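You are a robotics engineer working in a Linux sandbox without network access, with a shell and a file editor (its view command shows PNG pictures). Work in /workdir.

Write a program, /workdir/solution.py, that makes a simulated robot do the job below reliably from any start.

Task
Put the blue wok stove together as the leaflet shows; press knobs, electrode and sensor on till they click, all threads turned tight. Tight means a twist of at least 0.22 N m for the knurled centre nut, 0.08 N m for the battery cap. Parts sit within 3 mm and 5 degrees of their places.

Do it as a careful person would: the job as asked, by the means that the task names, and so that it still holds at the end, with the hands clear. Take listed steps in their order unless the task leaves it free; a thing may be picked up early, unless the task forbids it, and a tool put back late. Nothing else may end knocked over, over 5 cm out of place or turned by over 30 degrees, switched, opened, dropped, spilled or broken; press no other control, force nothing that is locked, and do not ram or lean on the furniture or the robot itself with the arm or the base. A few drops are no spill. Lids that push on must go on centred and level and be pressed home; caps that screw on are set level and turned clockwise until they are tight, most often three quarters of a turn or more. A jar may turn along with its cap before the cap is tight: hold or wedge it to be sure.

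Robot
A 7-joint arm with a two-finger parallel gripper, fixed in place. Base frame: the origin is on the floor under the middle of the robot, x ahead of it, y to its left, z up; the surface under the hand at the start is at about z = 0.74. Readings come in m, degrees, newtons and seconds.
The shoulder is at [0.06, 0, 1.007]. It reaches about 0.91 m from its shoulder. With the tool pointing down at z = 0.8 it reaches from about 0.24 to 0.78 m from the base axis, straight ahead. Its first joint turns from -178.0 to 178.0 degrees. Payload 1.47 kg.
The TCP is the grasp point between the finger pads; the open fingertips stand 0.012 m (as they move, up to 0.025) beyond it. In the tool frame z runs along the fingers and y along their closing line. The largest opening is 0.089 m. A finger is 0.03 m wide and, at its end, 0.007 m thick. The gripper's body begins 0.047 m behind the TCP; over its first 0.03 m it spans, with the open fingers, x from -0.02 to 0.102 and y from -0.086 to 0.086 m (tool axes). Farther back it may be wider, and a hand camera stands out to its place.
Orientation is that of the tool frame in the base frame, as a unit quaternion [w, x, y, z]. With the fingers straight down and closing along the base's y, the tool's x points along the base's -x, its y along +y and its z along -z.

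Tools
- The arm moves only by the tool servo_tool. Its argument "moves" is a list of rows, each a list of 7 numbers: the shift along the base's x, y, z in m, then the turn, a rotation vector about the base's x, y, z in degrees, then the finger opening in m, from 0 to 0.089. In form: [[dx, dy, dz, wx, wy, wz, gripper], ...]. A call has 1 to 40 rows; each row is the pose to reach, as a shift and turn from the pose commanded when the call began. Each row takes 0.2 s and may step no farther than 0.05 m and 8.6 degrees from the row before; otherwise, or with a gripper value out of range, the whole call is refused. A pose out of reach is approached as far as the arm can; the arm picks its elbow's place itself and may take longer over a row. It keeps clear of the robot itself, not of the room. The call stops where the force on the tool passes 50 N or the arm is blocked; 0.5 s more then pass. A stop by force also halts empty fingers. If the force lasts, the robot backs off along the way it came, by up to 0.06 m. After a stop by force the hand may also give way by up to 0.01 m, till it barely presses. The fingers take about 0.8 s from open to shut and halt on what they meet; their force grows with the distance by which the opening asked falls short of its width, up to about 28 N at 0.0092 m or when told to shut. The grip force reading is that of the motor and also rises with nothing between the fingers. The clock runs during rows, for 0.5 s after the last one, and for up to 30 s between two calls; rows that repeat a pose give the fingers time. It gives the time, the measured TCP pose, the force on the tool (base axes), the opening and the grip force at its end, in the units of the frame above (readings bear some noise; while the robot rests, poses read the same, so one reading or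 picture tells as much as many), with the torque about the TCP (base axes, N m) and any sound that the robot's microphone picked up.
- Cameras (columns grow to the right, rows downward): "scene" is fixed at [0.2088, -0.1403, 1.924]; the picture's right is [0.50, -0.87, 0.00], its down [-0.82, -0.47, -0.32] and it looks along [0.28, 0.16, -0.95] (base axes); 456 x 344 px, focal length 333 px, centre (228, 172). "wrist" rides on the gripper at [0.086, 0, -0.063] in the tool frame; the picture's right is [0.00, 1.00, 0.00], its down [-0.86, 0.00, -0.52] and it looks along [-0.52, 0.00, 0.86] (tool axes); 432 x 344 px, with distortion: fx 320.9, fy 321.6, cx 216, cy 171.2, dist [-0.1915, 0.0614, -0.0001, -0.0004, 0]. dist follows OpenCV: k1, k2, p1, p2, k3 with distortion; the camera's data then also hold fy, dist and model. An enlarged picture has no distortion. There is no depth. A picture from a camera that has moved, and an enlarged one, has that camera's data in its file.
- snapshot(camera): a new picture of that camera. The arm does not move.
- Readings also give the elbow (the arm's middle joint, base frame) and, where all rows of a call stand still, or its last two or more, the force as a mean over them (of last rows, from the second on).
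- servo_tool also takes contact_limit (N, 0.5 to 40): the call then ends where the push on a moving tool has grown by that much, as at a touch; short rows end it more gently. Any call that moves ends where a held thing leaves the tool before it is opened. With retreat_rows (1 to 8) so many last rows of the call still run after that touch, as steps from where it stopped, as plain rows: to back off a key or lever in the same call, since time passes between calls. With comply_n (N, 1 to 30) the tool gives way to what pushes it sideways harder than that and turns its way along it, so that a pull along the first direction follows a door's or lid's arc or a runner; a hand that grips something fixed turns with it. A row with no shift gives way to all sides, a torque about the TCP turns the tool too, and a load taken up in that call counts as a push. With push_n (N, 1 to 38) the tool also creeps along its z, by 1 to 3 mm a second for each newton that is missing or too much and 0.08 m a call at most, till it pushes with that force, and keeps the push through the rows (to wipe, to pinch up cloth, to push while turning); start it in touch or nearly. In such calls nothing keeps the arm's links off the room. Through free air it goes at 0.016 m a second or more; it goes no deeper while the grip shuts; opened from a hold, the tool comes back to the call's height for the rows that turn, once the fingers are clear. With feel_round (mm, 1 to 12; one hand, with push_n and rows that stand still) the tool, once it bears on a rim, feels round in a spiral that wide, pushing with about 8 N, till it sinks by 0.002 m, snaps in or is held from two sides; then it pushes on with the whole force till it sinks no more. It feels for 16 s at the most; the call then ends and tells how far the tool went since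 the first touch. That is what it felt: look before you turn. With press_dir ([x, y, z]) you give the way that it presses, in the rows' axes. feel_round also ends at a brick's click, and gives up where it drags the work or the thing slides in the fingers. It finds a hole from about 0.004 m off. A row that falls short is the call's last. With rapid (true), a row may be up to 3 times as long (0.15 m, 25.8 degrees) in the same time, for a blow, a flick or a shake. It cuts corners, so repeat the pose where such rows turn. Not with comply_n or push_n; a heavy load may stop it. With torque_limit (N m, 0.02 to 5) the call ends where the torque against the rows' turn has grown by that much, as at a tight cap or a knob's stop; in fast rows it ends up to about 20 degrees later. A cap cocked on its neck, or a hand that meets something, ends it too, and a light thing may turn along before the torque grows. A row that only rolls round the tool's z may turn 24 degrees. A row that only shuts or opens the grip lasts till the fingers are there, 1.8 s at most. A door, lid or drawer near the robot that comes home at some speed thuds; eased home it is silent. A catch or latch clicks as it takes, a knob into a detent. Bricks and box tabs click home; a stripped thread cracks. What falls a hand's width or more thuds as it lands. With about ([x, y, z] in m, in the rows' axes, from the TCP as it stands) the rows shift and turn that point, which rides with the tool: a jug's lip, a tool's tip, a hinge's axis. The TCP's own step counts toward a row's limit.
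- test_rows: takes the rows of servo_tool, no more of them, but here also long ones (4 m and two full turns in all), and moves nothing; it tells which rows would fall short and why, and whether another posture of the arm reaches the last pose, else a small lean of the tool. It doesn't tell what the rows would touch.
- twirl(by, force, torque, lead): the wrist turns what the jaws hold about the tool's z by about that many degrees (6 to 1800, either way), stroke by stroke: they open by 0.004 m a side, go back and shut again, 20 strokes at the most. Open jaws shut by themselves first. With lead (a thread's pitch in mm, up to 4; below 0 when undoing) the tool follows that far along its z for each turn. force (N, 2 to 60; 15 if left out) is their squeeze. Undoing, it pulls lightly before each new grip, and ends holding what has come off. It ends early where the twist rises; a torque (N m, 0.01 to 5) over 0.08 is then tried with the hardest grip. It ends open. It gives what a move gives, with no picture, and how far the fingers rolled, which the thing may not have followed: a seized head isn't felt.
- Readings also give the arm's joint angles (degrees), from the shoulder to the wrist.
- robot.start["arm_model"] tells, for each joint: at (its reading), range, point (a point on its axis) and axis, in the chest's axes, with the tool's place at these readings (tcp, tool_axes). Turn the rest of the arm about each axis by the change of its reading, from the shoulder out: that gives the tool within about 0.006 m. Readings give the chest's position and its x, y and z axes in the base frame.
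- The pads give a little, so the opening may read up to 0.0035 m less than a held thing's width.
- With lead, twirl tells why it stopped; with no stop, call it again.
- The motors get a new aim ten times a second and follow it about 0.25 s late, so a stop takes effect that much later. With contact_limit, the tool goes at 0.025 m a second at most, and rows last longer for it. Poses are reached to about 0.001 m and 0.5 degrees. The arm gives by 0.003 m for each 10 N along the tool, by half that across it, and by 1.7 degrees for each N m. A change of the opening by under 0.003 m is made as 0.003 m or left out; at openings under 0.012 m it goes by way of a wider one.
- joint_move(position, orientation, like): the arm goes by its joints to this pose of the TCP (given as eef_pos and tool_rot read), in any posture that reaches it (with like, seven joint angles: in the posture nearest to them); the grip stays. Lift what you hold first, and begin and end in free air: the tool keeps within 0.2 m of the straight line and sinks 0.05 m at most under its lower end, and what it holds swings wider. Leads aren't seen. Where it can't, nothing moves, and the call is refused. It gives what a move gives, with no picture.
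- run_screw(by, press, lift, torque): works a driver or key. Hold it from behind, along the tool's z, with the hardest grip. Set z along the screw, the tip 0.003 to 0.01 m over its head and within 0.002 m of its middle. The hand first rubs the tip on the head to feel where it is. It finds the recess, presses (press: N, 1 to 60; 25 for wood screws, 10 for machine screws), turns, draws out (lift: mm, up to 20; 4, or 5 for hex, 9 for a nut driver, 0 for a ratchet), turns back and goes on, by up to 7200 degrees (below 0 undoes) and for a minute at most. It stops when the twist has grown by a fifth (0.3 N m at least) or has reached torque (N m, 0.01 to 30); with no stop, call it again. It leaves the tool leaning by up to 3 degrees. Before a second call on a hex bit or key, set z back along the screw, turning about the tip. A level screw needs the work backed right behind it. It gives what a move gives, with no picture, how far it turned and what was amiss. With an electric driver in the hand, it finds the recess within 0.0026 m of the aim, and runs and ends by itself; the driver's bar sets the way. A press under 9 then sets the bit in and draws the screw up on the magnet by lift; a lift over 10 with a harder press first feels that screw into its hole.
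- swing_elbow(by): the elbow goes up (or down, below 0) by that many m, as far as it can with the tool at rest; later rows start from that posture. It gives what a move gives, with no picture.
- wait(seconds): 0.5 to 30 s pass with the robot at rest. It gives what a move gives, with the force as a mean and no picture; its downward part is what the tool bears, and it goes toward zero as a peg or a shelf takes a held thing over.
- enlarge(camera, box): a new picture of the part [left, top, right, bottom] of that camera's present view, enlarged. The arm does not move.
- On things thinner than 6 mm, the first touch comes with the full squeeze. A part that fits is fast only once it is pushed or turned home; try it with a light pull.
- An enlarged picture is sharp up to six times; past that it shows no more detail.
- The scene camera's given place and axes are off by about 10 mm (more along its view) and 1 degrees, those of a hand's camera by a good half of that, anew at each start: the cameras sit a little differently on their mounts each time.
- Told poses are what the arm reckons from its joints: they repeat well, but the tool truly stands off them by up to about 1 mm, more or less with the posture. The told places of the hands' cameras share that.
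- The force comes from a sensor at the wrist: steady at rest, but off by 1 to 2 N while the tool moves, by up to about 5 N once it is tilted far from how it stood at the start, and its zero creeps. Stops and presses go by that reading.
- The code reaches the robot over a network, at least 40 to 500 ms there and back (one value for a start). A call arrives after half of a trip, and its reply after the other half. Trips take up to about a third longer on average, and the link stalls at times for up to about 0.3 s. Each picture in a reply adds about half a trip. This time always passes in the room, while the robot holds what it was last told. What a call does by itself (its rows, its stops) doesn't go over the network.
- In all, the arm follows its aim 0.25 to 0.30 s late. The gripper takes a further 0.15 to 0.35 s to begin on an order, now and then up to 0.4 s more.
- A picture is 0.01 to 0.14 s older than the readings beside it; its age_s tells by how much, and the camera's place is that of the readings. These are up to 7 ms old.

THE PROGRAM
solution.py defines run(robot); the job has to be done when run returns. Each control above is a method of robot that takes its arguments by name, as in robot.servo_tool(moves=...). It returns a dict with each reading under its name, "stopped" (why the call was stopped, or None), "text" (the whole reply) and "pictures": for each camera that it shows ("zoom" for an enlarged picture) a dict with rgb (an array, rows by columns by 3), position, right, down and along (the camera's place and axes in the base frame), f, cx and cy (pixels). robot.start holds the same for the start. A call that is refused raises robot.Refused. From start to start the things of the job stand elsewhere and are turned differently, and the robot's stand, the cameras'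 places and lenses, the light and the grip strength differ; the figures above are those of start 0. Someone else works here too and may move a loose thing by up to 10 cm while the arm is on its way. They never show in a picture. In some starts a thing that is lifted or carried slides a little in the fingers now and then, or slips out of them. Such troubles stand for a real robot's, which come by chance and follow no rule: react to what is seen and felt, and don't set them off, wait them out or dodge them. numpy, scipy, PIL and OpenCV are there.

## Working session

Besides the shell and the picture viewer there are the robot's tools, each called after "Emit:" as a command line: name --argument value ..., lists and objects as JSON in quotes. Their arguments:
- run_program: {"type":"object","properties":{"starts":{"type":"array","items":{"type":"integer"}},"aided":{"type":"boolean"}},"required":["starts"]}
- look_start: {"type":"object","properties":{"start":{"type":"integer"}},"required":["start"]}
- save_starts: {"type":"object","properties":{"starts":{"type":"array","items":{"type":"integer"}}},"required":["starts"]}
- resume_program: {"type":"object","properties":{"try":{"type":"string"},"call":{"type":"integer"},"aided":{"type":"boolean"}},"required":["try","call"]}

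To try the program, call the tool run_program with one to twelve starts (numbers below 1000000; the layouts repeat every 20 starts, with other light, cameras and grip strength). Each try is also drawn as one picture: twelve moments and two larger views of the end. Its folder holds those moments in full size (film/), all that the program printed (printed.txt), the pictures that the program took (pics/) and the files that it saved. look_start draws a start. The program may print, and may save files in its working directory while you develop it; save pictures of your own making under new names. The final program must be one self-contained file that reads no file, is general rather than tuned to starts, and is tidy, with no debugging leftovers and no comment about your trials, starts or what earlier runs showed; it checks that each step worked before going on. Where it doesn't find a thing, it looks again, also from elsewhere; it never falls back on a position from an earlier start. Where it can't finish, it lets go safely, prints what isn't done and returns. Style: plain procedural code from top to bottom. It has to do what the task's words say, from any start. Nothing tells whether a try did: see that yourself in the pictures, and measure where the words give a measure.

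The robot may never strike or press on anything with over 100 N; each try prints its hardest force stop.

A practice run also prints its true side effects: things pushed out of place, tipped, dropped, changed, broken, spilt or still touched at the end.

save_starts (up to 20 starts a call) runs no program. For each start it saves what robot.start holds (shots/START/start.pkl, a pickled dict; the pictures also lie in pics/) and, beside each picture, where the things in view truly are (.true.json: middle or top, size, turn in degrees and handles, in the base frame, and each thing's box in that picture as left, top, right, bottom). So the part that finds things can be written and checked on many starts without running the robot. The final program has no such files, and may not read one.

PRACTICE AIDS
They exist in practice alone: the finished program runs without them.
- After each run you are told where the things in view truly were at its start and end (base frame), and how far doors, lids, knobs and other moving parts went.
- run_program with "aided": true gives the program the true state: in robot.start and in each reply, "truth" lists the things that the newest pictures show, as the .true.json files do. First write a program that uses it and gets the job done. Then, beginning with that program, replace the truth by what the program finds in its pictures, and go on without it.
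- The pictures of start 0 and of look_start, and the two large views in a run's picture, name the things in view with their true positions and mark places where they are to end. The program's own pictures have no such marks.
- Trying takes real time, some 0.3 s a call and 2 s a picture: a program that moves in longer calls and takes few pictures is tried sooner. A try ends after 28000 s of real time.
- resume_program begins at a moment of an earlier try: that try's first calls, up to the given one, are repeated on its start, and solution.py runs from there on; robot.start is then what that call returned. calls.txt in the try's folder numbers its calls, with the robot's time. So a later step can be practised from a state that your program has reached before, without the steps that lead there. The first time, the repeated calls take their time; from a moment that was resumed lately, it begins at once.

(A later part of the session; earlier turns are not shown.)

```bash
cd /workdir && cat src/p4_survey.py
```

```text
# ---------------------------------------------------------------------------------------------
# Finding the things, and how the camera sits on the hand
# ---------------------------------------------------------------------------------------------

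# The agreement from which a thing counts as found. Squat parts show less well on their sides,
# and many dark strips look a little like a fallen support.
FOUND = 0.35
FOUND_LYING = {"collar": 0.25, "nut": 0.25, "knob": 0.25, "support": 0.5}
ALL_ROUND = np.arange(0, 360, 8)
ON_TABLE = pose((0, 0, TABLE))
LOOSE_KINDS = ["shield", "pan", "burner", "large ring", "small ring", "knob", "nut", "collar",
               "battery", "burner cap", "battery cap"]
COPIES = {"knob": 3, "support": 4}


def names_of(kind):
    return [f"{kind} {n + 1}" for n in range(COPIES[kind])] if kind in COPIES else [kind]


def kind_of(name):
    return name.rstrip(" 0123456789")


def is_flat(name):
    return kind_of(name) == "support"


def has_toppled(frame):
    return tilt(frame) > 45


def form_at(name, frame):
    kind = kind_of(name)
    return SHAPES[f"lying {kind}" if kind in TOPPLING and has_toppled(frame) else kind]


def remember(name, frame, askew=False):
    state.things[name] = SimpleNamespace(form=form_at(name, frame), frame=frame, askew=askew)


def neighbours(name, frame):
    """The other known things that may hide some of a thing at a pose."""
    radius = SHAPES[kind_of(name)].radius
    return [(thing.form, thing.frame) for key, thing in state.things.items()
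            if key not in (name, "leaflet")
            and length((thing.frame - frame)[:2, 3]) < thing.form.radius + radius + 110]


def from_above(place, distance=580):
    """Four pictures of the table round a place, or none if the arm cannot get there."""
    angle = bearing(place)
    if not swing(viewpoint([*place[:2], TABLE], distance, angle + 180, 31.2)):
        return []
    return quarter_pictures()


def table_bearing():
    """The direction of the blue things in the scene camera's picture."""
    picture = state.robot.snapshot(camera="scene")["pictures"]["scene"]
    shot = new_shot(picture, np.eye(4), wood_tint([picture]))
    places = grid(spread(900, 8), spread(900, 8), [TABLE])
    places = places[np.abs(length(places[:, :2] - SHOULDER[:2]) - 525) < 275]
    places = places[in_picture(shot, project(shot, places))]
    blue = places[sample(shot.paints[BLUE], project(shot, places)[:, None])[:, 0] > 128]
    return float(np.median([bearing(place) for place in blue])) if len(blue) else 0.0


def survey(middle, turns=(-54, -18, 18, 54), radius=520):
    """Sets of pictures from a row of places over the table."""
    views = [from_above(SHOULDER + radius * towards(middle + angle)) for angle in turns]
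    return [view for view in views if view]


def stove_in(shots, guess):
    """The stove's pose as one view shows it, free to lean and rise, and its agreement."""
    form = SHAPES["stove"]
    frame, _ = settle(form, guess, shots, (), 24, 3, spread(21, 3))
    frame = fit(form, frame, shots, (10, 10, 15, 1, 1, 2), reaches=(12, 8, 4))
    return frame, float(agreement(form, frame, shots)[0])


def find_stove(views):
    """The stove's rough pose in a survey, or None."""
    form = SHAPES["stove"]
    shots = [shot for view in views for shot in view]
    for guess in likely_poses(form, ON_TABLE, ALL_ROUND, shots, 3, SHOULDER, 850):
        view = min(views, key=lambda view: length((view[0].camera - guess)[:2, 3]))
        frame, score = stove_in(view, guess)
        trace('stove', vec(frame), score)  #DBG
        if score > 0.45:
            return pose((*frame[:2, 3], TABLE), heading(frame[:3, 0]))
    return None


def calibrate(views, guess):
    """Find how the camera sits on the hand from views of the stove; gives the stove's pose."""
    form = SHAPES["stove"]
    corners = grid((-150, 100), (-100, 100), [55])
    seen = []
    for view in views:
        if visible_share(view, form, guess) > 0.7:
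            frame, score = stove_in(view, guess)
            trace('  view', vec(frame), score)  #DBG
            if score > 0.45:
                seen.append((view, apply(inverse(view[0].camera) @ frame, corners)))
    if len(seen) < 3:
        return None

    def misfits(change):
        stove = apply(guess @ step([*change[:2], 0, 0, 0, change[2]]), corners)
        gaps = [apply(view[0].told @ step(change[3:]), points) - stove for view, points in seen]
        return np.r_[np.ravel(gaps), change[3:] / [4, 4, 8, 0.7, 0.7, 0.7]]

    change = least_squares(misfits, np.zeros(9), loss="soft_l1").x
    shots = [shot for view, _ in seen for shot in view]
    for shot in shots:
        shot.camera = shot.told @ step(change[3:])
    frame = fit(form, guess @ step([*change[:2], 0, 0, 0, change[2]]), shots, (5, 5, 0, 0, 0, 2),
                reaches=(6, 4, 3, 2), camera_freedom=(5, 5, 9, 1, 1, 1))
    state.calibration = inverse(shots[0].told) @ shots[0].camera
    for view in views:
        for shot in view:
            shot.camera = shot.told @ state.calibration
    trace('calibrated', change[3:], vec(state.calibration), vec(frame), agreement(form, frame, shots))  #DBG
    return frame if agreement(form, frame, shots)[0] > 0.5 else None


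def visible_share(shots, form, frame):
    points = apply(frame, form.hull[some(len(form.hull), 200)])
    return np.any([visible(shot, points, ()) for shot in shots], 0).mean()


def views_round(stove):
    """Sets of close pictures of the stove from four sides."""
    middle = apply(stove, [-35, 0, 50])
    views = []
    for roll in (45, 135, 225, 315):
        if swing(viewpoint(middle, 310, bearing(middle) + roll, 0)):
            views.append([ready(picture) for picture in quarter_pictures()])
    return views


def unoccupied(name, frame):
    """Whether no other known thing stands where a thing is thought to be.

    A support fills too little of its box for this to tell.
    """
    form = SHAPES[kind_of(name)]
    cloud = cloud_without(name)
    cloud = apply(inverse(frame), cloud[cloud[:, 2] < TABLE + 60])
    within = np.abs(cloud - form.middle) < 0.325 * np.ptp(form.hull, axis=0)
    return is_flat(name) or not within[:, np.abs(frame[2, :3]) < 0.7].all(1).any()


def standing_poses(name, shots):
    """The poses, best first, at which pictures show a thing standing on the table."""
    kind = kind_of(name)
    form = SHAPES[kind]
    yaws = {"rack": ALL_ROUND, "holder": ALL_ROUND[ALL_ROUND < 180]}.get(kind, [0])
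    count, half, spacing = (8, 8, 2) if form.radius < 50 else (5, 12 if len(yaws) > 1 else 24, 3)
    guesses = likely_poses(form, ON_TABLE, yaws, shots, count, SHOULDER, 950)
    if state.last_seen is not None:
        guesses = likely_poses(form, ON_TABLE, yaws, shots, 4, state.last_seen, 140) + guesses
    found = []
    for guess in guesses:
        if unoccupied(name, guess):
            frame, score = settle(form, guess, shots, neighbours(name, guess), half, spacing,
                                  (0,) if len(yaws) == 1 else (-6, -3, 0, 3, 6))
            if score > FOUND and unoccupied(name, frame):
                found.append((score, frame))
                if score > 0.65:
                    break
    trace('  found', name, [(vec(frame)[[0, 1, 5]], round(score, 2)) for score, frame in found])  #DBG
    return [frame for _, frame in sorted(found, key=lambda item: -item[0])]


def ways_to_lie(name):
    """The poses of a part that lies on the table with its top towards x."""
    height, rolls = (3, (90, -90)) if is_flat(name) else (SHAPES[kind_of(name)].radius, [0])
    return [pose((0, 0, TABLE + height), axes=turn([0, 90, 0])) @ pose(yaw=roll) for roll in rolls]


def find_toppled(name, shots):
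    """See whether pictures show a part on its side better than standing."""
    form, best = SHAPES[f"lying {kind_of(name)}"], FOUND_LYING.get(kind_of(name), FOUND)
    if name in state.things:
        thing = state.things[name]
        others = neighbours(name, thing.frame)
        best = max(best, settle(thing.form, thing.frame, [look_at(name)], others, 3, 1)[1])
    guesses = [guess for rest in ways_to_lie(name)
               for guess in likely_poses(form, rest, ALL_ROUND, shots, 4, SHOULDER, 850)]
    for guess in guesses:
        if unoccupied(name, guess):
            shot = look(apply(guess, form.hull), 10)
            others = neighbours(name, guess)
            frame, score = settle(form, guess, [shot], others, 10, 1, range(0, 360, 5))
            keep(shot, name + ' toppled', [(form, frame)])  #DBG
            trace('  toppled?', name, apply(frame, form.middle)[:2], round(heading(frame[:3, 2])), round(score, 2), round(best, 2))  #DBG
            if score > best and unoccupied(name, frame):
                best = score
                remember(name, frame)


def open_rack_places():
    """The places in the rack at which no known support stands."""
    rack = state.things.get("rack")
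    known = [thing.frame for name, thing in state.things.items()
             if is_flat(name) and not thing.askew]
    return [place for place in RACK_PLACES
            if rack and all(length((rack.frame @ place - other)[:2, 3]) > 15 for other in known)]


def find_supports(shots, names):
    """Find the supports that are in the rack; the first ones also tell which way round it is."""
    rack, form, places = state.things["rack"], SHAPES["support"], open_rack_places()
    frames = [rack.frame, rack.frame @ pose((-44, 0, 0), 180)]
    ways = []
    for frame in frames if len(places) == len(RACK_PLACES) else frames[:1]:
        found = []
        for place in places:
            others = [(rack.form, frame)]
            others += [(form, frame @ other) for other in RACK_PLACES if other is not place]
            found.append(settle(form, frame @ place, shots, others, 4, 1.3, (-1.5, 1.5)))
        ways.append((frame, sorted(found, key=lambda item: -item[1])[:len(names)]))
    rack.frame, found = max(ways, key=lambda way: sum(score for _, score in way[1]))
    found.sort(key=lambda item: length(item[0][:2, 3] - SHOULDER[:2]))
    for name, (frame, score) in zip(names, found):
        trace('  found', name, vec(frame)[[0, 1, 5]], round(score, 2))  #DBG
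        if score > 0.25:
            remember(name, frame)


def find_probes(shots, names):
    """Find the holes of the holder in which the electrode and the sensor stand."""
    holder = state.things["holder"]
    others = [(holder.form, holder.frame)]
    for name in names:
        found = [settle(SHAPES[name], holder.frame @ place, shots, others, 3, 1)
                 for place in HOLDER_PLACES]
        frame, score = max(found, key=lambda item: item[1])
        trace('  found', name, vec(frame)[[0, 1, 5]], round(score, 2))  #DBG
        if score > 0.3:
            remember(name, frame)


def leaflet_in_doubt(shots):
    """Whether the leaflet's place is unknown, or pictures of that place do not show it."""
    if "leaflet" not in state.things:
        return True
    leaflet = state.things["leaflet"]
    foot = apply(leaflet.frame, grid([0], spread(200, 20), [2]))
    return (np.any([visible(shot, foot, ()) for shot in shots], 0).mean() > 0.6
            and agreement(leaflet.form, leaflet.frame, shots)[0] < 0.4)


def find_leaflet(shots):
    stove = state.things["stove"].frame[:3, 3]
    form, behind = SHAPES["leaflet"], stove + 270 * towards(bearing(stove))
    for guess in likely_leaflet_poses(shots, bearing(stove) + spread(48, 3), behind, 260):
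        frame = fit(form, guess, shots, (20, 20, 0, 0, 0, 5), reaches=(20, 12, 6, 3))
        if agreement(form, frame, shots)[0] > 0.5:
            remember("leaflet", frame)
            trace('  found leaflet', vec(frame)[[0, 1, 5]])  #DBG
            return


def missing(kind=None):
    """The things, or those of one kind, whose places are not known."""
    return [name for name in ["leaflet", "rack", "holder", *PLACES]
            if name not in state.things and kind in (None, kind_of(name))]


def find_stand(name, kinds, find_contents, shots):
    """Find the rack or the holder, which is known by its contents, and find those."""
    wanted = sum((missing(kind) for kind in kinds), [])
    if name in state.things and wanted:
        find_contents(shots, wanted)
    elif name not in state.things:
        for frame in standing_poses(name, shots):
            remember(name, frame)
            find_contents(shots, wanted)
            if not wanted or any(content in state.things for content in wanted):
                break
            del state.things[name]


def find_things(shots):
    """Search pictures for the things whose places are not known."""
    if leaflet_in_doubt(shots):
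        find_leaflet(shots)
    find_stand("rack", ["support"], find_supports, shots)
    find_stand("holder", SOCKETS, find_probes, shots)
    for kind in LOOSE_KINDS:
        for name in missing(kind):
            for frame in standing_poses(name, shots)[:1]:
                remember(name, frame)


SURVEYS = (((-54, -18, 18, 54), 520), ((-72, -36, 0, 36, 72), 450), ((-45, -10, 25, 60), 570))


def look_over_table():
    """Find the stove, calibrate the camera on it, then find the rest; tells if there is a stove."""
    move(raised(state.hand, max(0, TABLE + 380 - state.hand[2, 3])))
    state.middle = table_bearing()
    views = []
    for turns, radius in SURVEYS:
        pictures = survey(state.middle, turns, radius)
        if not views:
            state.wood = wood_tint(sum(pictures, []))
        views += [[ready(picture) for picture in view] for view in pictures]
        if "stove" not in state.things:
            stove = find_stove(views)
            if stove is not None:
                stove = calibrate(views + views_round(stove), stove)
            if stove is None:
                continue
            remember("stove", stove)
        find_things(sum(views, []))
        if not missing():
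            break
    state.first_places = np.float32([thing.frame[:2, 3] for thing in state.things.values()])
    return "stove" in state.things


def forget_what_has_moved(shots):
    """Forget the loose things that pictures should show where they were, but do not."""
    for name, thing in list(state.things.items()):
        loose = name not in ("stove", "leaflet", *state.fitted)
        if loose and visible_share(shots, thing.form, thing.frame) > 0.8:
            _, score = settle(thing.form, thing.frame, shots, neighbours(name, thing.frame), 3, 1)
            if score < 0.25:
                trace('  MOVED', name, round(score, 2))  #DBG
                del state.things[name]


def shots_over(place):
    """Pictures from high over a place, or from as near to that as the arm gets."""
    radius = np.clip(length(place[:2] - SHOULDER[:2]), 380, 600)
    pictures = from_above(SHOULDER + radius * towards(bearing(place)), 520)
    return [ready(picture) for picture in pictures]


def locate(name):
    """See to it that a part's place is known: look where it was last, then everywhere."""
    if name in state.things:
        return True
    state.asked = WIDE_OPEN
    rise_clear()
    places = [] if state.last_seen is None else [state.last_seen]
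    places += [SHOULDER + radius * towards(state.middle + angle)
               for turns, radius in SURVEYS[:2] for angle in turns]
    for place in places:
        shots = shots_over(place)
        if shots:
            forget_what_has_moved(shots)
            find_things(shots)
            if kind_of(name) in TOPPLING or (is_flat(name) and name not in state.things):
                find_toppled(name, shots)
        if name in state.things:
            return True
    return False


def close_views(place):
    """Sets of close pictures of a place, from those sides that the hand can get to."""
    cloud, views = cloud_without(), []
    for roll, lean in ((35, 0), (90, 0), (140, 0), (180, 31.2), (220, 0), (270, 0), (325, 0)):
        hand = viewpoint(np.r_[place[:2], TABLE + 40], 340, bearing(place) + roll, lean)
        hand = pose(-towards(bearing(place)) * 1.3 * max(0, 10 - spare_reach(hand))) @ hand
        if reachable(hand) and clearance(hand, WIDE_OPEN, cloud) > 20 and travel(hand):
            views.append([ready(picture) for picture in quarter_pictures()])
    return views


def find_askew(name):
    """Look round where a part was last for any pose of it, as it may lean or lie on something."""
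    views = [] if state.last_seen is None else close_views(state.last_seen)
    if len(views) < 2:
        return False
    found, shots = [], sum(views, [])
    for guess in likely_free_poses(SHAPES[kind_of(name)], views, state.last_seen, cloud_without()):
        form, others = form_at(name, guess), neighbours(name, guess)
        near = showing(shots, form, guess)
        frame = fit(form, guess, near, np.full(6, 4), others, pose(apply(guess, form.middle)),
                    reaches=(9, 5, 3, 2))
        found.append((agreement(form, frame, near, others)[0], frame))
    score, frame = max(found, key=lambda item: item[0])
    trace('  ASKEW', name, len(views), apply(frame, SHAPES[kind_of(name)].middle), round(tilt(frame)), [round(float(s), 2) for s, _ in found])  #DBG
    if score > 0.3:
        remember(name, frame, askew=True)
    return name in state.things


def find_stove_again():
    """Find the stove where it may have been moved to; the parts that are on it have gone along."""
    stove = state.things["stove"]
    state.asked = WIDE_OPEN
    rise_clear()
    shots = shots_over(stove.frame[:3, 3])
    if not shots:
        return False
    guesses = likely_poses(stove.form, ON_TABLE, ALL_ROUND, shots, 3, stove.frame[:3, 3], 220)
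    found = []
    for guess in [stove.frame, *guesses]:
        parts = [(state.things[name].form, guess @ PLACES[name]) for name in state.fitted]
        found.append(settle(stove.form, guess, shots, parts, 15, 1.5, spread(6, 1.5)))
    frame, score = max(found, key=lambda item: item[1])
    trace('  STOVE AGAIN', frame is not None and vec(inverse(stove.frame) @ frame)[[0, 1, 5]], score)  #DBG
    if score > FOUND:
        change = frame @ inverse(stove.frame)
        for thing in [stove] + [state.things[name] for name in state.fitted]:
            thing.frame = change @ thing.frame
        state.stove_in_doubt = False
    return not state.stove_in_doubt
```

```bash
cd /workdir && sed -n 1,420p src/p5_job.py
```

```text
# ---------------------------------------------------------------------------------------------
# The parts, and how to hold them
# ---------------------------------------------------------------------------------------------

def part(seat, entry, band, width, wall=0.0, play=6.0, touch=8.0, give=0.0):
    """How a kind of part is handled.

    seat, entry: the height of its foot when it is home, and when it first meets the stove.
    band, width: between which heights over its foot it is gripped, and how wide it is there.
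    wall: how far from its axis that is, for a part that is held by its wall.
    play: how much wider the fingers open.
    touch: the force in N that ends its way down.  give: how far it then is still to be driven.
    """
    return SimpleNamespace(seat=seat, entry=entry, band=band, width=width, wall=wall, play=play,
                           touch=touch, give=give)


PARTS = {
    "pan": part(46, 104, (5, 18), 5.6, wall=63, touch=4),
    "collar": part(49, 104, (3, 18), 30),
    "burner": part(67, 104, (17, 28), 35.5),
    "nut": part(95, 104, (3, 14), 33.6, play=9, give=8),
    "large ring": part(79, 116, (6, 26), 16.8, wall=52.6, touch=5),
    "small ring": part(83, 116, (8, 20), 56, play=4),
    "burner cap": part(109, 116, (2.5, 13), 42),
    "electrode": part(52.3, 64, (22, 42), 13, give=1.5),
    "sensor": part(52.3, 64, (22, 42), 13, give=1.5),
    "shield": part(40, 108, (34, 60), 5.5, wall=94.85, touch=4),
    "support": part(40, 66, (72, 100), 6, touch=5),
    FALLEN: part(40, 66, (58, 74), 20, touch=5),
    "battery": part(40, 72, (35, 50), 14.4),
    "battery cap": part(64, 90, (14, 31), 29.6, play=9, give=4),
    "knob": part(47, 60, (4, 19), 33.4, touch=16),
}
TIGHT = {"nut": 0.32, "battery cap": 0.13}
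COVERED = ["pan", "collar", "burner", "nut", "battery"]
PITCH = 2.0
SUPPORT_POISE = -7.0
UNSEEN_SLIDE = 28
RUN_IN = 45
STROKE = 110
ATTEMPTS = 10
LEANS = (0, 7, -7, 14, -14, 20, -20, 26, -26, 32, -32, 38, 44, 50)
SHIFTS = (0, 6, -6, 10, -10)


def spec_of(name):
    return PARTS[kind_of(name)]


def leaflet_order():
    """The parts in the leaflet's order, each with its place on the stove."""
    order = [(name, pose()) for name in ("pan", "collar", "burner", "nut", "large ring",
                                         "small ring", "burner cap")]
    order += [(name, pose((*place, 0))) for name, place in SOCKETS.items()]
    order += [("shield", pose()), *zip(names_of("support"), SLOTS)]
    order += [(name, pose((*TUBE, 0))) for name in ("battery", "battery cap")]
    order += [(name, pose((*place, 0))) for name, place in zip(names_of("knob"), VALVES)]
    return {name: raised(place, spec_of(name).seat) for name, place in order}


PLACES = leaflet_order()


def seat_of(name):
    return state.things["stove"].frame @ PLACES[name]


def grip_on(spec, lean, side, shift, cant):
    """The hand's pose in the frame of a part that it holds; no finger goes under the band."""
    middle, angle = np.mean(spec.band), np.radians(lean)
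    depth = (middle - spec.band[0] - 16 * abs(np.sin(angle))) / np.cos(angle)
    height = middle + (spec.width / 2 + 7) * abs(np.sin(np.radians(cant)))
    return (pose((shift, side * spec.wall, height), axes=hand_axes(0, lean) @ turn([cant, 0, 0]))
            @ pose((0, 0, depth - fingertips(spec.width))))


def pick_opening(spec):
    return spec.width + 14


def rise_over(name):
    """How far the hand must rise from its grip on a part to be clear of it."""
    return state.things[name].form.height - spec_of(name).band[0] + 25


def cloud_near(frame, without):
    cloud = cloud_without(without)
    return cloud[length(cloud[:, :2] - frame[:2, 3]) < 270]


def awkwardness(hand, opening, rise, cloud):
    """A cost for coming down to a pose from a height over it; infinite if that cannot be done."""
    if not (reachable(hand) and reachable(raised(hand, rise))):
        return np.inf
    gap = min(clearance(raised(hand, height), opening, cloud) for height in (0, 30))
    if gap < 0.7:
        return np.inf
    roll = abs(wrist_roll(hand) - 180)
    stretch = max(0, 15 - spare_reach(raised(hand, rise + 30)))
    return 20 / min(gap, 16) + roll / 120 + max(0, roll - 140) / 5 + stretch / 5


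def grips_for(spec, cants):
    """The ways to hold a part, with a cost for leaning and for a small hold, cheapest first."""
    grips = []
    sides, shifts = ((1, -1), [0]) if spec.wall else ([0], SHIFTS)
    for lean, side, shift, cant in grid(LEANS, sides, shifts, cants):
        grip = grip_on(spec, lean, side, shift, cant)
        x, _, z = apply(inverse(grip), grid([0], [0], np.arange(*spec.band, 0.5))).T
        purchase = 0.5 * np.sum((np.abs(x) < 14.5) & (z < fingertips(spec.width)))
        if purchase >= 4:
            grips.append((abs(lean) / 4 + abs(shift) / 4 + abs(cant) + 20 / purchase, grip))
    return sorted(grips, key=lambda item: item[0])


def plan(name, seat, square=False, cants=(0,)):
    """The best hand poses for taking a part and for putting it at a seat, or None."""
    thing, spec = state.things[name], spec_of(name)
    near_thing, near_seat = cloud_near(thing.frame, name), cloud_near(seat, name)
    spins = [pose(yaw=yaw) for yaw in range(0, 360, 5)]
    if is_flat(name):
        spins = [pose((SUPPORT_POISE, 0, 0), yaw) for yaw in (0, 180)]
    best, best_cost = None, np.inf
    for cost, grip in grips_for(spec, cants)[:1 if square else None]:
        if cost + 5 > best_cost:
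            break
        picks, puts = ([frame @ spin @ grip for spin in spins] for frame in (thing.frame, seat))
        pick_costs = np.array([awkwardness(hand, pick_opening(spec), rise_over(name), near_thing)
                               for hand in picks])
        if np.isinf(pick_costs).all():
            continue
        rise = spec.entry - spec.seat + 25
        put_costs = [awkwardness(hand, spec.width + spec.play, rise, near_seat) for hand in puts]
        if square:
            put_costs = np.mean([np.roll(put_costs, n) for n in range(STROKE // 5 + 1)], 0)
        costs = cost + pick_costs[:, None] + put_costs
        if is_flat(name):
            costs[~np.eye(2, dtype=bool)] = np.inf
        if costs.min() < best_cost:
            i, j = np.unravel_index(costs.argmin(), costs.shape)
            best, best_cost = (picks[i], puts[j]), costs.min()
            info = (round(np.degrees(np.arcsin(-grip[0, 2]))), np.sign(grip[1, 3]), round(apply(inverse(grip), [0, 0, np.mean(spec.band)])[0]), round(wrist_roll(picks[i])), round(wrist_roll(puts[j])), round(clearance(picks[i], pick_opening(spec), near_thing), 1), round(clearance(puts[j], spec.width + spec.play, near_seat), 1))  #DBG
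    trace('  plan', name, best and [float(x) for x in info], round(best_cost, 1))  #DBG
    return best


def free_spots(name):
    """Poses on the table for a part to stand at, first those most clear and in easy reach."""
    thing = state.things[name]
    places = grid(spread(700, 15), spread(700, 15)) + SHOULDER[:2]
    table_top = cv2.convexHull(state.first_places)
    places = places[[cv2.pointPolygonTest(table_top, tuple(place), False) > 0 for place in places]]
    room = cKDTree(cloud_without(name)[:, :2]).query(places)[0] - thing.form.radius
    costs = (3 * np.maximum(90 - room, 0) + np.abs(length(places - SHOULDER[:2]) - 450) / 2
             + length(places - thing.frame[:2, 3]) / 10)
    return [pose((*place, TABLE)) for place in places[np.argsort(costs)[:150]]]


# ---------------------------------------------------------------------------------------------
# Picking up and putting down
# ---------------------------------------------------------------------------------------------

def lose_sight_of(name):
    """Forget where a thing is, but keep where to look for it first."""
    state.last_seen = state.things.pop(name).frame[:3, 3]
    trace('  LOST', name, state.last_seen, peek(name))  #DBG


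def go_beside(name, frame):
    """Bring the camera to where it sees the face of a support."""
    middle = apply(frame, state.things[name].form.middle)
    hand = min((viewpoint(middle, 230, heading(frame[:3, 0]) + side, 0) for side in (90, -90)),
               key=lambda hand: abs(wrist_roll(hand) - 180) - 2 * min(0, spare_reach(hand)))
    travel(within_reach(hand))


def inspect(name, seat):
    """Measure how a part stands at a seat, where it may lean or ride up; tells if it is there."""
    thing, flat = state.things[name], is_flat(name)
    thing.frame = seat
    shot = look_at(name, 14)
    others = neighbours(name, seat)
    guesses = [seat @ step([0, 0, 0, 0, angle, 0]) for angle in spread(15 if flat else 0, 1)]
    found = []
    for heights in ([0], range(4, 16, 2 if flat else 1)):
        shifts = grid(spread(5 if flat else 3, 1), spread(3, 1), heights) @ seat[:3, :3].T
        frame = best_pose(thing.form, guesses, [shot], others, shifts)
        frame = fit(thing.form, frame, [shot], (2, 2, 0, 2, 2, 1 if flat else 0), others)
        found.append((frame, agreement(thing.form, frame, [shot], others)[0]))
    home, riding = found
    thing.frame, score = riding if riding[1] > 1.15 * home[1] + 0.02 else home
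    trace('  ended' if length((seat - seat_of(name))[:3, 3]) < 5 else '  side', apply(thing.frame, thing.form.middle) - apply(seat, thing.form.middle), round(tilt(thing.frame), 1), round(score, 2), truth_gap(name, thing.frame))  #DBG
    keep(shot, name + ' ended', [(thing.form, thing.frame)])  #DBG
    return score > 0.25


def inspect_from_behind(name, seat):
    """Take a second look at a part, from the other side."""
    middle = apply(seat, state.things[name].form.middle)
    hands = [viewpoint(middle, 250, hand_yaw(state.hand) + angle, 0) for angle in (180, 120, -120)]
    hand = next(filter(reachable, hands), None)
    return hand is not None and travel(hand) and inspect(name, seat)


def hover_over(name, grip):
    """Come down to just over a part and see exactly where it is; tells if it is there."""
    thing = state.things[name]
    if is_flat(name) and tilt(thing.frame) < 1:
        go_beside(name, thing.frame)
        if not inspect(name, thing.frame):
            return False
    if not travel(raised(thing.frame @ grip, rise_over(name))):
        return False
    shot = look_at(name)
    others = neighbours(name, thing.frame)
    if is_flat(name):
        frame = fit(thing.form, thing.frame, [shot], (0, 2, 0, 0, 0, 2), others)
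    else:
        yaws = spread(12, 3) if has_toppled(thing.frame) else (0,)
        frame, _ = settle(thing.form, thing.frame, [shot], others, 5, 0.7, yaws)
    score = agreement(thing.form, frame, [shot], others)[0]
    trace('  hover', vec(inverse(thing.frame) @ frame)[[0, 1, 5]], round(score, 2), truth_gap(name, frame))  #DBG
    keep(shot, name + ' hover', [(thing.form, frame)])  #DBG
    if score < 0.2:
        return False
    thing.frame = frame
    move_exactly(raised(frame @ grip, rise_over(name) - 20))
    return True


def take_hold(name, hand):
    """Shut the fingers on a part, coming from above, or along the fingers if it lies askew."""
    thing, spec = state.things[name], spec_of(name)
    grip = inverse(thing.frame) @ hand
    state.asked = pick_opening(spec)
    if not (travel(hand @ pose((0, 0, -RUN_IN))) if thing.askew else hover_over(name, grip)):
        return False
    hand = thing.frame @ grip
    move(hand, 4, contact_limit=7)
    trace('  down', vec(inverse(hand) @ state.hand), state.force)  #DBG
    if arrived(hand, 3):
        state.slipped = False
        set_opening(0)
        state.shut_on = state.opening
        trace('  shut', round(state.opening, 1), state.force)  #DBG
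        if holding() and abs(state.opening - spec.width) < 4:
            return True
    let_go(name)
    return False


def let_go(name, play=None):
    spec = spec_of(name)
    set_opening(max(spec.width, state.opening if holding() else 0) + (play or spec.play))
    if name == FALLEN or state.things[name].askew:
        move(state.hand @ pose((0, 0, -20)), 5)
    move(within_reach(raised(state.hand, rise_over(name))), 10)


def pads():
    return state.hand @ pose((0, 0, 15))


def grasp(name, hand):
    """Take hold of a part, and note how it sits in the fingers."""
    if not take_hold(name, hand):
        lose_sight_of(name)
        return False
    thing = state.things[name]
    state.taken_from = thing.frame
    if is_flat(name):
        in_hand = inverse(state.hand) @ thing.frame
        face = [0, np.sign(in_hand[1, 1]), 0]
        up = in_hand[:3, 2] * [1, 0, 1] / length(in_hand[[0, 2], 2])
        state.in_hand = pose(in_hand[:3, 3] * [1, 0, 1], axes=np.c_[np.cross(face, up), face, up])
    else:
        shot = look_at(name)
        others = neighbours(name, thing.frame)
        dragged = 8 if spec_of(name).wall else 2
        thing.frame, _ = settle(thing.form, thing.frame, [shot], others, dragged, 0.5)
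        state.in_hand = inverse(state.hand) @ thing.frame
        seen, _ = fit_held(name, shot, thing.frame)
        state.seen_in_hand = inverse(state.hand) @ seen
        score = _  #DBG
        trace('  held', vec(inverse(state.taken_from) @ thing.frame)[:2], 'free', vec(state.seen_in_hand @ inverse(state.in_hand)), round(score, 2))  #DBG
        keep(shot, name + ' held', [(thing.form, thing.frame)])  #DBG
    return True


def comes_free(height, force):
    """Lift what is held, unless it is fast; then the hand goes back to where it was."""
    begin = state.hand
    stopped = move(raised(begin, height), height / 7, contact_limit=force)["stopped"]
    fast = holding() and bool(stopped or state.hand[2, 3] < begin[2, 3] + height / 2)
    if fast:
        trace('  fast after', round(state.hand[2, 3] - begin[2, 3], 1), state.force)  #DBG
        move(begin, 2, contact_limit=force + 5)
    return not fast


def still_held(name):
    """Whether a part is still between the fingers."""
    state.things[name].frame = state.hand @ state.in_hand
    if not holding():
        lose_sight_of(name)
    return holding()


def fit_held(name, shot, guess):
    """The pose near a guess, and its agreement, of a part that can slide between the pads."""
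    form = state.things[name].form
    others = neighbours(name, guess)
    frame = fit(form, guess, [shot], (3, 1, 3, 1, 3, 1), others, pads(), reaches=(8, 5, 3, 2))
    return frame, float(agreement(form, frame, [shot], others)[0])


def measure_slide(name, view):
    """See how far a part has slid in the fingers since it was last looked at."""
    thing = state.things[name]
    before = state.hand @ state.seen_in_hand
    swung = [pads() @ step([0, 0, 0, 0, angle, 0]) @ inverse(pads()) @ before
             for angle in spread(12, 3)]
    shifts = grid(spread(7, 0.7), [0], np.arange(-4, 15, 0.7)) @ state.hand[:3, :3].T
    thing.frame = best_pose(thing.form, swung, [view], neighbours(name, before), shifts)
    shot = look(np.vstack([apply(frame, thing.form.hull) for frame in (before, thing.frame)]), 8)
    unmoved, slid = fit_held(name, shot, before), fit_held(name, shot, thing.frame)
    seen = slid[0] if slid[1] > 1.1 * unmoved[1] + 0.02 else unmoved[0]
    slide = inverse(state.hand) @ seen @ inverse(state.seen_in_hand)
    if length((seen - before)[:3, 3]) > 0.8 or length(turn_between(before, seen)) > 0.8:
        state.in_hand, state.seen_in_hand = slide @ state.in_hand, slide @ state.seen_in_hand
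    thing.frame = state.hand @ state.in_hand
    trace('  slide', vec(pose((0, 0, -15)) @ slide @ pose((0, 0, 15))), round(unmoved[1], 2), round(slid[1], 2), truth_gap(name, thing.frame))  #DBG
    keep(shot, name + ' carried', [(thing.form, seen)])  #DBG


def stove_from_here(view):
    """The stove's pose as a picture from close by shows it, or None if it has been moved."""
    stove = state.things["stove"]
    others = neighbours("stove", stove.frame)
    nudges = grid(spread(2, 0.5), spread(2, 0.5), [0])
    frame = best_pose(stove.form, [stove.frame], [view], others, nudges)
    frame = fit(stove.form, frame, [view], (1, 1, 0, 0, 0, 0.1), others, pose(state.hand[:3, 3]))
    shifts = grid(spread(105, 3), spread(105, 3), [0])
    scores = agreement(stove.form, frame, [view], others, shifts)
    here, elsewhere = scores[length(shifts) < 1].max(), scores[length(shifts) > 5].max()
    trace('  stove', vec(inverse(stove.frame) @ frame)[[0, 1, 5]], round(here, 2), round(here / elsewhere, 2))  #DBG
    keep(view, 'stove', [(stove.form, frame)])  #DBG
    state.stove_in_doubt = here < 1.2 * elsewhere
    return None if state.stove_in_doubt else frame


def feeling_pattern(name, seat):
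    """The poses round its seat at which a part is tried in turn, if it meets a rim."""
    if is_flat(name):
        return [seat @ pose((x, y, 0))
                for y in (0, 2, -2) for x in (-1, 2, 5, 8, -4, -7, -10, -13, 11, 14)]
    return [seat] * 2 + [pose(radius * towards(hand_yaw(state.hand) + angle)) @ seat
                         for radius in (1.3, 2.6, 3.9) for angle in (0, 180, 90, 270)]


def hand_for(name, seat):
    """The hand's pose that brings a held part to a seat; a round part keeps its turn."""
    if not is_flat(name):
        seat = seat @ pose(yaw=heading((inverse(seat) @ state.hand @ state.in_hand)[:3, 0]))
    return seat @ inverse(state.in_hand)


def off_centre(name):
    """Whether a part sits so askew in the fingers that the wrist cannot turn it on its axis."""
    middle = apply(state.in_hand, state.things[name].form.middle)
    return length(middle[:2]) > 1.5 or tilt(state.in_hand) < 177.5


def carry(name, hand, depth):
    """Take a held part to where it hangs over a seat that lies some depth down.

    A support comes down a little outside of that, as its foot may have swung towards the shield.
    """
    over = raised(hand, depth + 22)
    if is_flat(name):
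        over = raised(pose(14 * (hand @ state.in_hand)[:3, 0]) @ hand, depth + 3 + UNSEEN_SLIDE)
    arrived_there = travel(over, name)
    return still_held(name) and arrived_there


def settle_in_slot(name, seat):
    """If a slot hems in a held support's foot, let it swing the support upright; tells if so."""
    begin, across, hand = state.hand, seat[:3, 1], hand_for(name, seat)
    pushes = [across @ move(pose(shift * across) @ begin, 2)["ft_force"] for shift in (5, -5)]
    hemmed_in = pushes[1] - pushes[0] > 2.5
    trace('  hemmed', round(pushes[1] - pushes[0], 1))  #DBG
    move(raised(hand, begin[2, 3] - hand[2, 3]) if hemmed_in else begin, 2)
    if hemmed_in:
        move(raised(hand, -4), 2, contact_limit=spec_of(name).touch)
        trace('  righted', round(state.hand[2, 3] - hand[2, 3], 1))  #DBG
    return hemmed_in


def lower(name, seat, depth, give=0.0):
    """Let a held part down to a seat, trying all round it if the part meets a rim.

    The camera sees only the edge of a held support and cannot tell how it has slid or swung, so
    unless that goes straight home, the hand feels whether its foot is in the slot.
    """
    unseen_slide = UNSEEN_SLIDE if is_flat(name) else 0
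    for attempt, aim in enumerate(feeling_pattern(name, seat)):
        if attempt and not is_flat(name):
            measure_slide(name, look())
        hand = hand_for(name, aim)
        move_exactly(raised(hand, depth + 3 + unseen_slide))
        for _ in range(2):
            if not holding() or state.hand[2, 3] < hand[2, 3] + give + 2.5:
                break
            move(raised(hand, -4), 2, contact_limit=spec_of(name).touch)
        height = state.hand[2, 3] - hand[2, 3] - give
        trace('  lowered', np.round((inverse(seat) @ aim)[:3, 3], 1) + 0.0, vec(inverse(hand) @ state.hand)[:2], round(height, 1), state.force)  #DBG
        seated = height < 2.5
        if is_flat(name) and holding() and (attempt or not seated):
```

```bash
cd /workdir && sed -n 420,830p src/p5_job.py
```

```text
        if is_flat(name) and holding() and (attempt or not seated):
            seated = height < depth - 2 and settle_in_slot(name, seat)
        if not still_held(name):
            return False
        if seated:
            return True
        move(raised(state.hand, hand[2, 3] + depth + 4 + unseen_slide - state.hand[2, 3]), 5)
    return False


def set_down(name, seat, hand):
    """Put a held part on the table or back in its stand, and let go of it."""
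    in_stand = seat[2, 3] > TABLE + 4 and not has_toppled(seat)
    if not (grip_unchanged() and carry(name, hand, 22 if in_stand else 6)):
        if holding():
            ease_down(name, hand)
        return
    if not is_flat(name):
        measure_slide(name, look())
    if not (in_stand and lower(name, seat, 22)) and holding():
        hand = hand_for(name, seat)
        move_exactly(raised(hand, max(10, state.hand[2, 3] - hand[2, 3] - 18)))
        move(raised(hand, -4), 2, contact_limit=spec_of(name).touch)
    if name in state.things and still_held(name):
        let_go(name)
        remember(name, seat)


def ease_down(name, hand):
    """Lower a part that hangs askew in the fingers until it touches, and let go of it there."""
    trace('  EASE DOWN', state.opening)  #DBG
    hanging = 2 * state.things[name].form.radius
    if length((state.hand - hand)[:2, 3]) > 10:
        state.in_hand, state.shut_on = pose((0, 0, hanging)) @ state.in_hand, state.opening
        travel(raised(hand, hanging + 20), name)
    move(raised(state.hand, hand[2, 3] - state.hand[2, 3]), 5, contact_limit=10)
    state.things[name].frame = hand @ state.in_hand
    let_go(name, play=25)
    lose_sight_of(name)


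def transfer(name, seat, pick, put):
    """Take a part with the hand at one pose, and set it down at a seat with the hand at another."""
    if grasp(name, pick):
        if not comes_free(35, 15):
            let_go(name)
        elif still_held(name):
            set_down(name, seat, put)


def bring_nearer(name):
    """Move a part to where the hand can take it squarely."""
    spot = free_spots(name)[0]
    hands = plan(name, spot, cants=(0, 3, -3, 5, -5))
    if hands:
        transfer(name, spot, *hands)


def hand_on_table(name, frame, side, lean):
    """The hand's pose on a toppled part, with the fingertips' lowest point just over the table.

    That point keeps far enough from the part's foot for the fingers not to reach much past it.
    """
    spec, hand = spec_of(name), pose(axes=hand_axes(heading(frame[:3, 2]) + side, lean))
    x, y, _ = apply(frame, [0, 0, max(np.mean(spec.band), 18.5)])
    lowest = apply(hand, [-16 * np.sign(lean), 0, fingertips(spec.width)])
    return pose([x, y, TABLE + 1.5] - lowest) @ hand


def stand_up(name, uprights):
    """Stand a toppled part at one of some poses, gripped from over its top on the robot's side.

    A part that does not lie right for this is first laid down so that it does.
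    """
    thing, cloud = state.things[name], cloud_without(name)
    frame, top = thing.frame, heading(thing.frame[:3, 2])

    def cost(*hands):
        return sum(awkwardness(hand, pick_opening(spec_of(name)), 45, cloud) for hand in hands)

    def laid(spot, angle=0):
        here = pose((*apply(frame, thing.form.middle)[:2], 0), top)
        return pose((*spot[:2, 3], 0), bearing(spot[:3, 3]) + 180 + angle) @ inverse(here) @ frame

    def best_way(picks, seats):
        ways = [(seat, pick, seat @ inverse(frame) @ pick) for pick in picks for seat in seats]
        way = min(ways, key=lambda way: cost(*way[1:]))
        return way if np.isfinite(cost(*way[1:])) else None

    way = None
    if abs(wrap(top - bearing(frame[:3, 3]))) > 150:
        way = best_way([hand_on_table(name, frame, 0, lean) for lean in (45, 51, 57)], uprights)
    if way is None:
        spot = min(free_spots(name), key=lambda spot: cost(hand_on_table(name, laid(spot), 0, 51)))
        picks = [hand_on_table(name, frame, side, lean)
                 for side, lean in ((0, 15), (0, 30), (0, -30), (180, -15), (180, 30))]
        way = best_way(picks, [laid(spot)]) or best_way(picks, [laid(spot, 22), laid(spot, -22)])
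    trace('  STAND UP', way and (round(tilt(way[0])), way[0][:2, 3], round(180 - tilt(way[1])), round(cost(*way[1:]), 1)), round(wrap(heading(frame[:3, 2]) - bearing(frame[:3, 3]))))  #DBG
    if way:
        transfer(name, *way)


def way_out(name, grips, seats):
    """The cost, seat and hand poses of the best way to take a part that lies askew to a seat."""
    frame, opening = state.things[name].frame, pick_opening(spec_of(name))

    def cost(hand, cloud, run_in=()):
        slant, cant = 180 - tilt(hand), np.degrees(np.arcsin(abs(hand[2, 1])))
        way_in = (clearance(hand @ pose((0, 0, -back)), opening, cloud) for back in run_in)
        if slant > 58 or cant > 32 or any(gap < 0.7 for gap in way_in):
            return np.inf
        return awkwardness(hand, opening, RUN_IN, cloud) + slant / 15 + cant / 8

    near = cloud_near(frame, name)
    picks = [(cost(frame @ grip, near, range(10, RUN_IN, 10)), grip) for grip in grips]
    picks = sorted((pick for pick in picks if pick[0] < np.inf), key=lambda pick: pick[0])[:40]
    ways = [(np.inf,)]
    for extra, seat in seats:
        near = cloud_near(seat, name)
        ways += [(extra + effort + cost(seat @ grip, near), seat, frame @ grip, seat @ grip)
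                 for effort, grip in picks]
    best = min(ways, key=lambda way: way[0])
    trace('  WAY OUT', name, len(picks), round(best[0], 1), len(best) > 1 and (round(tilt(best[1])), round(180 - tilt(best[2])), round(180 - tilt(best[3]))))  #DBG
    return best


def free_from_askew(name, uprights):
    """Stand a part that lies askew at one of some poses, or else lay it flat on the table.

    It is gripped as if it stood, or as if it lay on the table. Tells if there is a way to do so.
    """
    form, spot = state.things[name].form, free_spots(name)[0]
    spins = [pose(yaw=yaw) for yaw in range(0, 360, 180 if form is SHAPES[FALLEN] else 15)]
    seats, grips = [(0, seat) for seat in uprights], []
    if name != FALLEN:
        grips += [grip for _, grip in grips_for(spec_of(name), [0])]
    if kind_of(name) in (FALLEN, *TOPPLING):
        rests = ways_to_lie("support" if name == FALLEN else name)
        grips += [inverse(rests[0]) @ hand_on_table(name, rests[0], side, lean) @ pose((0, 0, depth))
                  for side, lean, depth in grid((0, 180), spread(48, 16), (0, 5))]
        seats += [(5, pose((*spot[:2, 3], 0), yaw) @ pose((-form.height / 2, 0, 0)) @ rest)
                  for yaw in range(0, 360, 20) for rest in rests]
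    cost, *way = way_out(name, [spin @ grip for spin in spins for grip in grips], seats)
    if way:
        transfer(name, *way)
    return bool(way)


def recover_round_part(name):
    """Stand a probe in its socket, or another round part on the table."""
    if name in SOCKETS:
        place = raised(seat_of(name), spec_of(name).give)
    else:
        place = raised(free_spots(name)[0], 3.5)
    recover = free_from_askew if state.things[name].askew else stand_up
    recover(name, [place @ pose(yaw=yaw) for yaw in range(0, 360, 10)])
    if name in state.things and name not in SOCKETS and not has_toppled(state.things[name].frame):
        lose_sight_of(name)


def recover_support(name):
    """Stand a fallen support in the rack, or as deep in its own slot as the shield allows."""
    askew = state.things[name].askew
    in_rack = [state.things["rack"].frame @ place @ pose(yaw=yaw)
               for place in open_rack_places() for yaw in (0, 180)]
    if askew and free_from_askew(name, in_rack):
        return
    state.things[FALLEN] = state.things.pop(name)
    recover = free_from_askew if askew else stand_up
    recover(FALLEN, in_rack + [raised(seat_of(name), 14)])
    if FALLEN in state.things:
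        thing = state.things[name] = state.things.pop(FALLEN)
        if not thing.askew and thing.frame[2, 3] > seat_of(name)[2, 3]:
            thing.frame = seat_of(name)


# ---------------------------------------------------------------------------------------------
# Fitting and fastening
# ---------------------------------------------------------------------------------------------

def put_on_stove(name, hand):
    """Set a held part on its place; it is still held afterwards, unless it has slipped out."""
    spec = spec_of(name)
    depth = spec.entry - spec.seat
    if not carry(name, hand, depth):
        state.stove_in_doubt = grip_unchanged()
        return False
    view = look()
    stove = stove_from_here(view)
    if stove is None:
        return False
    if not is_flat(name):
        measure_slide(name, view)
    if name in TIGHT and off_centre(name):
        return False
    return lower(name, stove @ PLACES[name], depth, spec.give)


def straighten(name):
    """Set a held support that leans in its slot upright, without taking it out."""
    hand = hand_for(name, seat_of(name))
    move(raised(hand, 6), 2, contact_limit=15)
    move(raised(hand, -4), 2, contact_limit=spec_of(name).touch)
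    trace('  STRAIGHTENED', vec(inverse(hand) @ state.hand), state.force)  #DBG
    return still_held(name)


def push_till_click(forces):
    """Push straight down, harder each time, until the part clicks home."""
    begin = state.hand
    for attempt, force in enumerate(forces):
        if not state.clicked:
            if attempt:
                move(raised(begin, 2), 5)
            move(raised(begin, -32), 0.9 if attempt else 1.5, contact_limit=force)
            trace('  pushed', force, round(state.hand[2, 3] - TABLE, 1), state.force)  #DBG
    return state.clicked


def upright_hands(place, opening):
    """The poses all round of a hand that points straight down with its fingertips at a place."""
    return [raised(pose(place, yaw, DOWN), fingertips(opening)) for yaw in range(0, 360, 5)]


def press_knob(name):
    """Press a knob home with the tips of the shut fingers."""
    thing = state.things[name]
    cloud = cloud_near(thing.frame, name)
    hand = min(upright_hands(apply(thing.frame, [0, 0, thing.form.height]), 0),
               key=lambda hand: awkwardness(raised(hand, -3), 0, 30, cloud))
    set_opening(0)
    return travel(raised(hand, 8)) and push_till_click((36, 40))


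def start_thread(name):
    """Turn a held nut or cap under a light push, until a pull shows that its thread has taken."""
    begin = state.hand
    for _ in range(3):
        move(state.hand @ pose(yaw=STROKE), push_n=4, torque_limit=TIGHT[name])
        trace('  started', round(state.hand[2, 3] - begin[2, 3], 1), round(wrap(hand_yaw(begin) - hand_yaw(state.hand))), state.force, state.reply['stopped'])  #DBG
        if not comes_free(7, 9):
            return True
        move_exactly(raised(begin, 2))
    return False


def screw_tight(name):
    """Turn a held nut or cap clockwise, stroke by stroke, until it twice resists the full twist."""
    spec, begin = spec_of(name), state.hand
    if not start_thread(name):
        return False
    begin = raised(begin, state.hand[2, 3] - begin[2, 3])
    left = max(0, apply(state.hand, state.in_hand[:3, 3])[2] - seat_of(name)[2, 3])
    turned_by, stops = 0.0, 0
    for _ in range(round(360 * spec.give / PITCH / STROKE) + 8):
        set_opening(spec.width + spec.play)
        move_exactly(raised(begin, -min(PITCH * turned_by / 360, left)))
        reply = note(state.robot.twirl(by=STROKE, force=20, torque=TIGHT[name], lead=PITCH))
        turned_by += wrap(hand_yaw(begin) - hand_yaw(state.hand))
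        stops = stops + 1 if "torque" in (reply["stopped"] or "") else 0
        if stops == 2:
            break
    set_opening(spec.width + spec.play)
    trace('  screwed', round(turned_by + STROKE), stops, round(left, 1))  #DBG
    return stops == 2


def sits_right(name):
    """Look at a part that has been let go, and tell whether it is at its place."""
    thing = state.things[name]
    if is_flat(name):
        go_beside(name, seat_of(name))
    stove = stove_from_here(look())
    seat = seat_of(name) if stove is None else stove @ PLACES[name]
    if not (inspect(name, seat) or inspect_from_behind(name, seat)):
        lose_sight_of(name)
        return False
    gap = apply(thing.frame, thing.form.middle) - apply(seat, thing.form.middle)
    upright = tilt(thing.frame) < (2 if is_flat(name) else 3.5)
    return length(gap[:2]) < 2.7 and abs(gap[2]) < 3 and upright


def fasten(name):
    """Let go of a part that has been put on, after making it fast in its own way."""
    state.clicked = False
    if name in TIGHT:
        fast = screw_tight(name)
    else:
        fast = name not in SOCKETS or push_till_click((25, 35))
    if not fast and holding():
        return False
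    let_go(name)
    if kind_of(name) == "knob":
        fast = press_knob(name)
        move(raised(state.hand, 25), 10)
        set_opening(60)
    if fast and (name in SOCKETS or kind_of(name) == "knob"):
        state.things[name].frame = seat_of(name)
        return True
    return sits_right(name) and fast


def has_landed_on_seat(name):
    """Whether a part that went missing over its seat has come down on it."""
    seat = seat_of(name)
    if state.last_seen is not None and length(state.last_seen[:2] - seat[:2, 3]) < 30:
        remember(name, seat)
        if not inspect_from_behind(name, seat):
            del state.things[name]
    return name in state.things


def stands_ready(name):
    """Whether a part stands where it is known to; if not, a step is taken towards that."""
    if not (locate(name) or has_landed_on_seat(name) or find_askew(name)):
        raise Stop(name)  #DBG
        return False
    thing = state.things[name]
    if not (thing.askew or has_toppled(thing.frame)):
        return True
    recover = recover_support if is_flat(name) else recover_round_part
    recover(name)
    if name in state.things and state.things[name].askew:
        lose_sight_of(name)
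    return False


def fit_part(name):
    """One attempt at taking a part, putting it on the stove and fastening it there."""
    if (state.stove_in_doubt and not find_stove_again()) or not stands_ready(name):
        return False
    hands = plan(name, seat_of(name), square=name in TIGHT)
    if hands is None:
        bring_nearer(name)
        return False
    if not grasp(name, hands[0]):
        return False
    from_seat = length((state.taken_from - seat_of(name))[:2, 3])
    if is_flat(name) and from_seat < 12:
        placed = straighten(name)
    elif comes_free(35, 15):
        placed = still_held(name) and put_on_stove(name, hands[1])
    else:
        placed = from_seat < 4
    if placed and fasten(name):
        return True
    if holding() and grip_unchanged() and not comes_free(35, 15):
        let_go(name)
    elif name in state.things and state.asked == 0 and still_held(name):
        set_down(name, state.taken_from, hands[0])
    return False


def assemble():
    """Fit the parts in the leaflet's order, as far as that succeeds."""
    for name in PLACES:
        trace('==', name, state.reply['clock'])  #DBG
        if not any(fit_part(name) for _ in range(ATTEMPTS)):
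            return
        state.fitted.append(name)


def take_last_look():
    """Look down on the stove, and strike off the parts that should show there but do not."""
    middle = apply(state.things["stove"].frame, [-50, 0, 50])
    state.asked = WIDE_OPEN
    if travel(within_reach(viewpoint(middle, 420, bearing(middle) + 180, 31.2))):
        shots = [ready(picture) for picture in quarter_pictures()]
        for name in [name for name in state.fitted if name not in COVERED]:
            form, seat = state.things[name].form, seat_of(name)
            _, score = settle(form, seat, shots, neighbours(name, seat), 2, 1)
            trace('  last', name, round(score, 2), vec(inverse(seat) @ _)[:2], truth_gap(name, seat))  #DBG
            if score < 0.1:
                state.fitted.remove(name)


def withdraw():
    """Put down whatever is still held, and take the hand clear."""
    if holding():
        move(raised(state.hand, TABLE + 25 - state.hand[2, 3]), 5, contact_limit=8)
        set_opening(state.opening + 8)
    rise_clear()


def start_up(robot):
    state.robot, state.things, state.fitted = robot, {}, []
    state.offset, state.calibration, state.asked = np.zeros(3), np.eye(4), WIDE_OPEN
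    state.last_seen = None
    state.stove_in_doubt = state.clicked = state.slipped = False
    wrist = robot.start["pictures"]["wrist"]
    state.picture_size, state.focal = np.array(wrist["rgb"].shape[1::-1], float), wrist["f"]
    note(robot.start)


def run(robot):
    start_up(robot)
    try:
        if look_over_table():
            assemble()
    except robot.Refused as refusal:
        print("The robot refused a call:", refusal)
    withdraw()
    if state.fitted:
        take_last_look()
    undone = [name for name in PLACES if name not in state.fitted]
    print("Not done: " + ", ".join(undone) if undone else "The stove is put together.")
    finale()  #DBG
```

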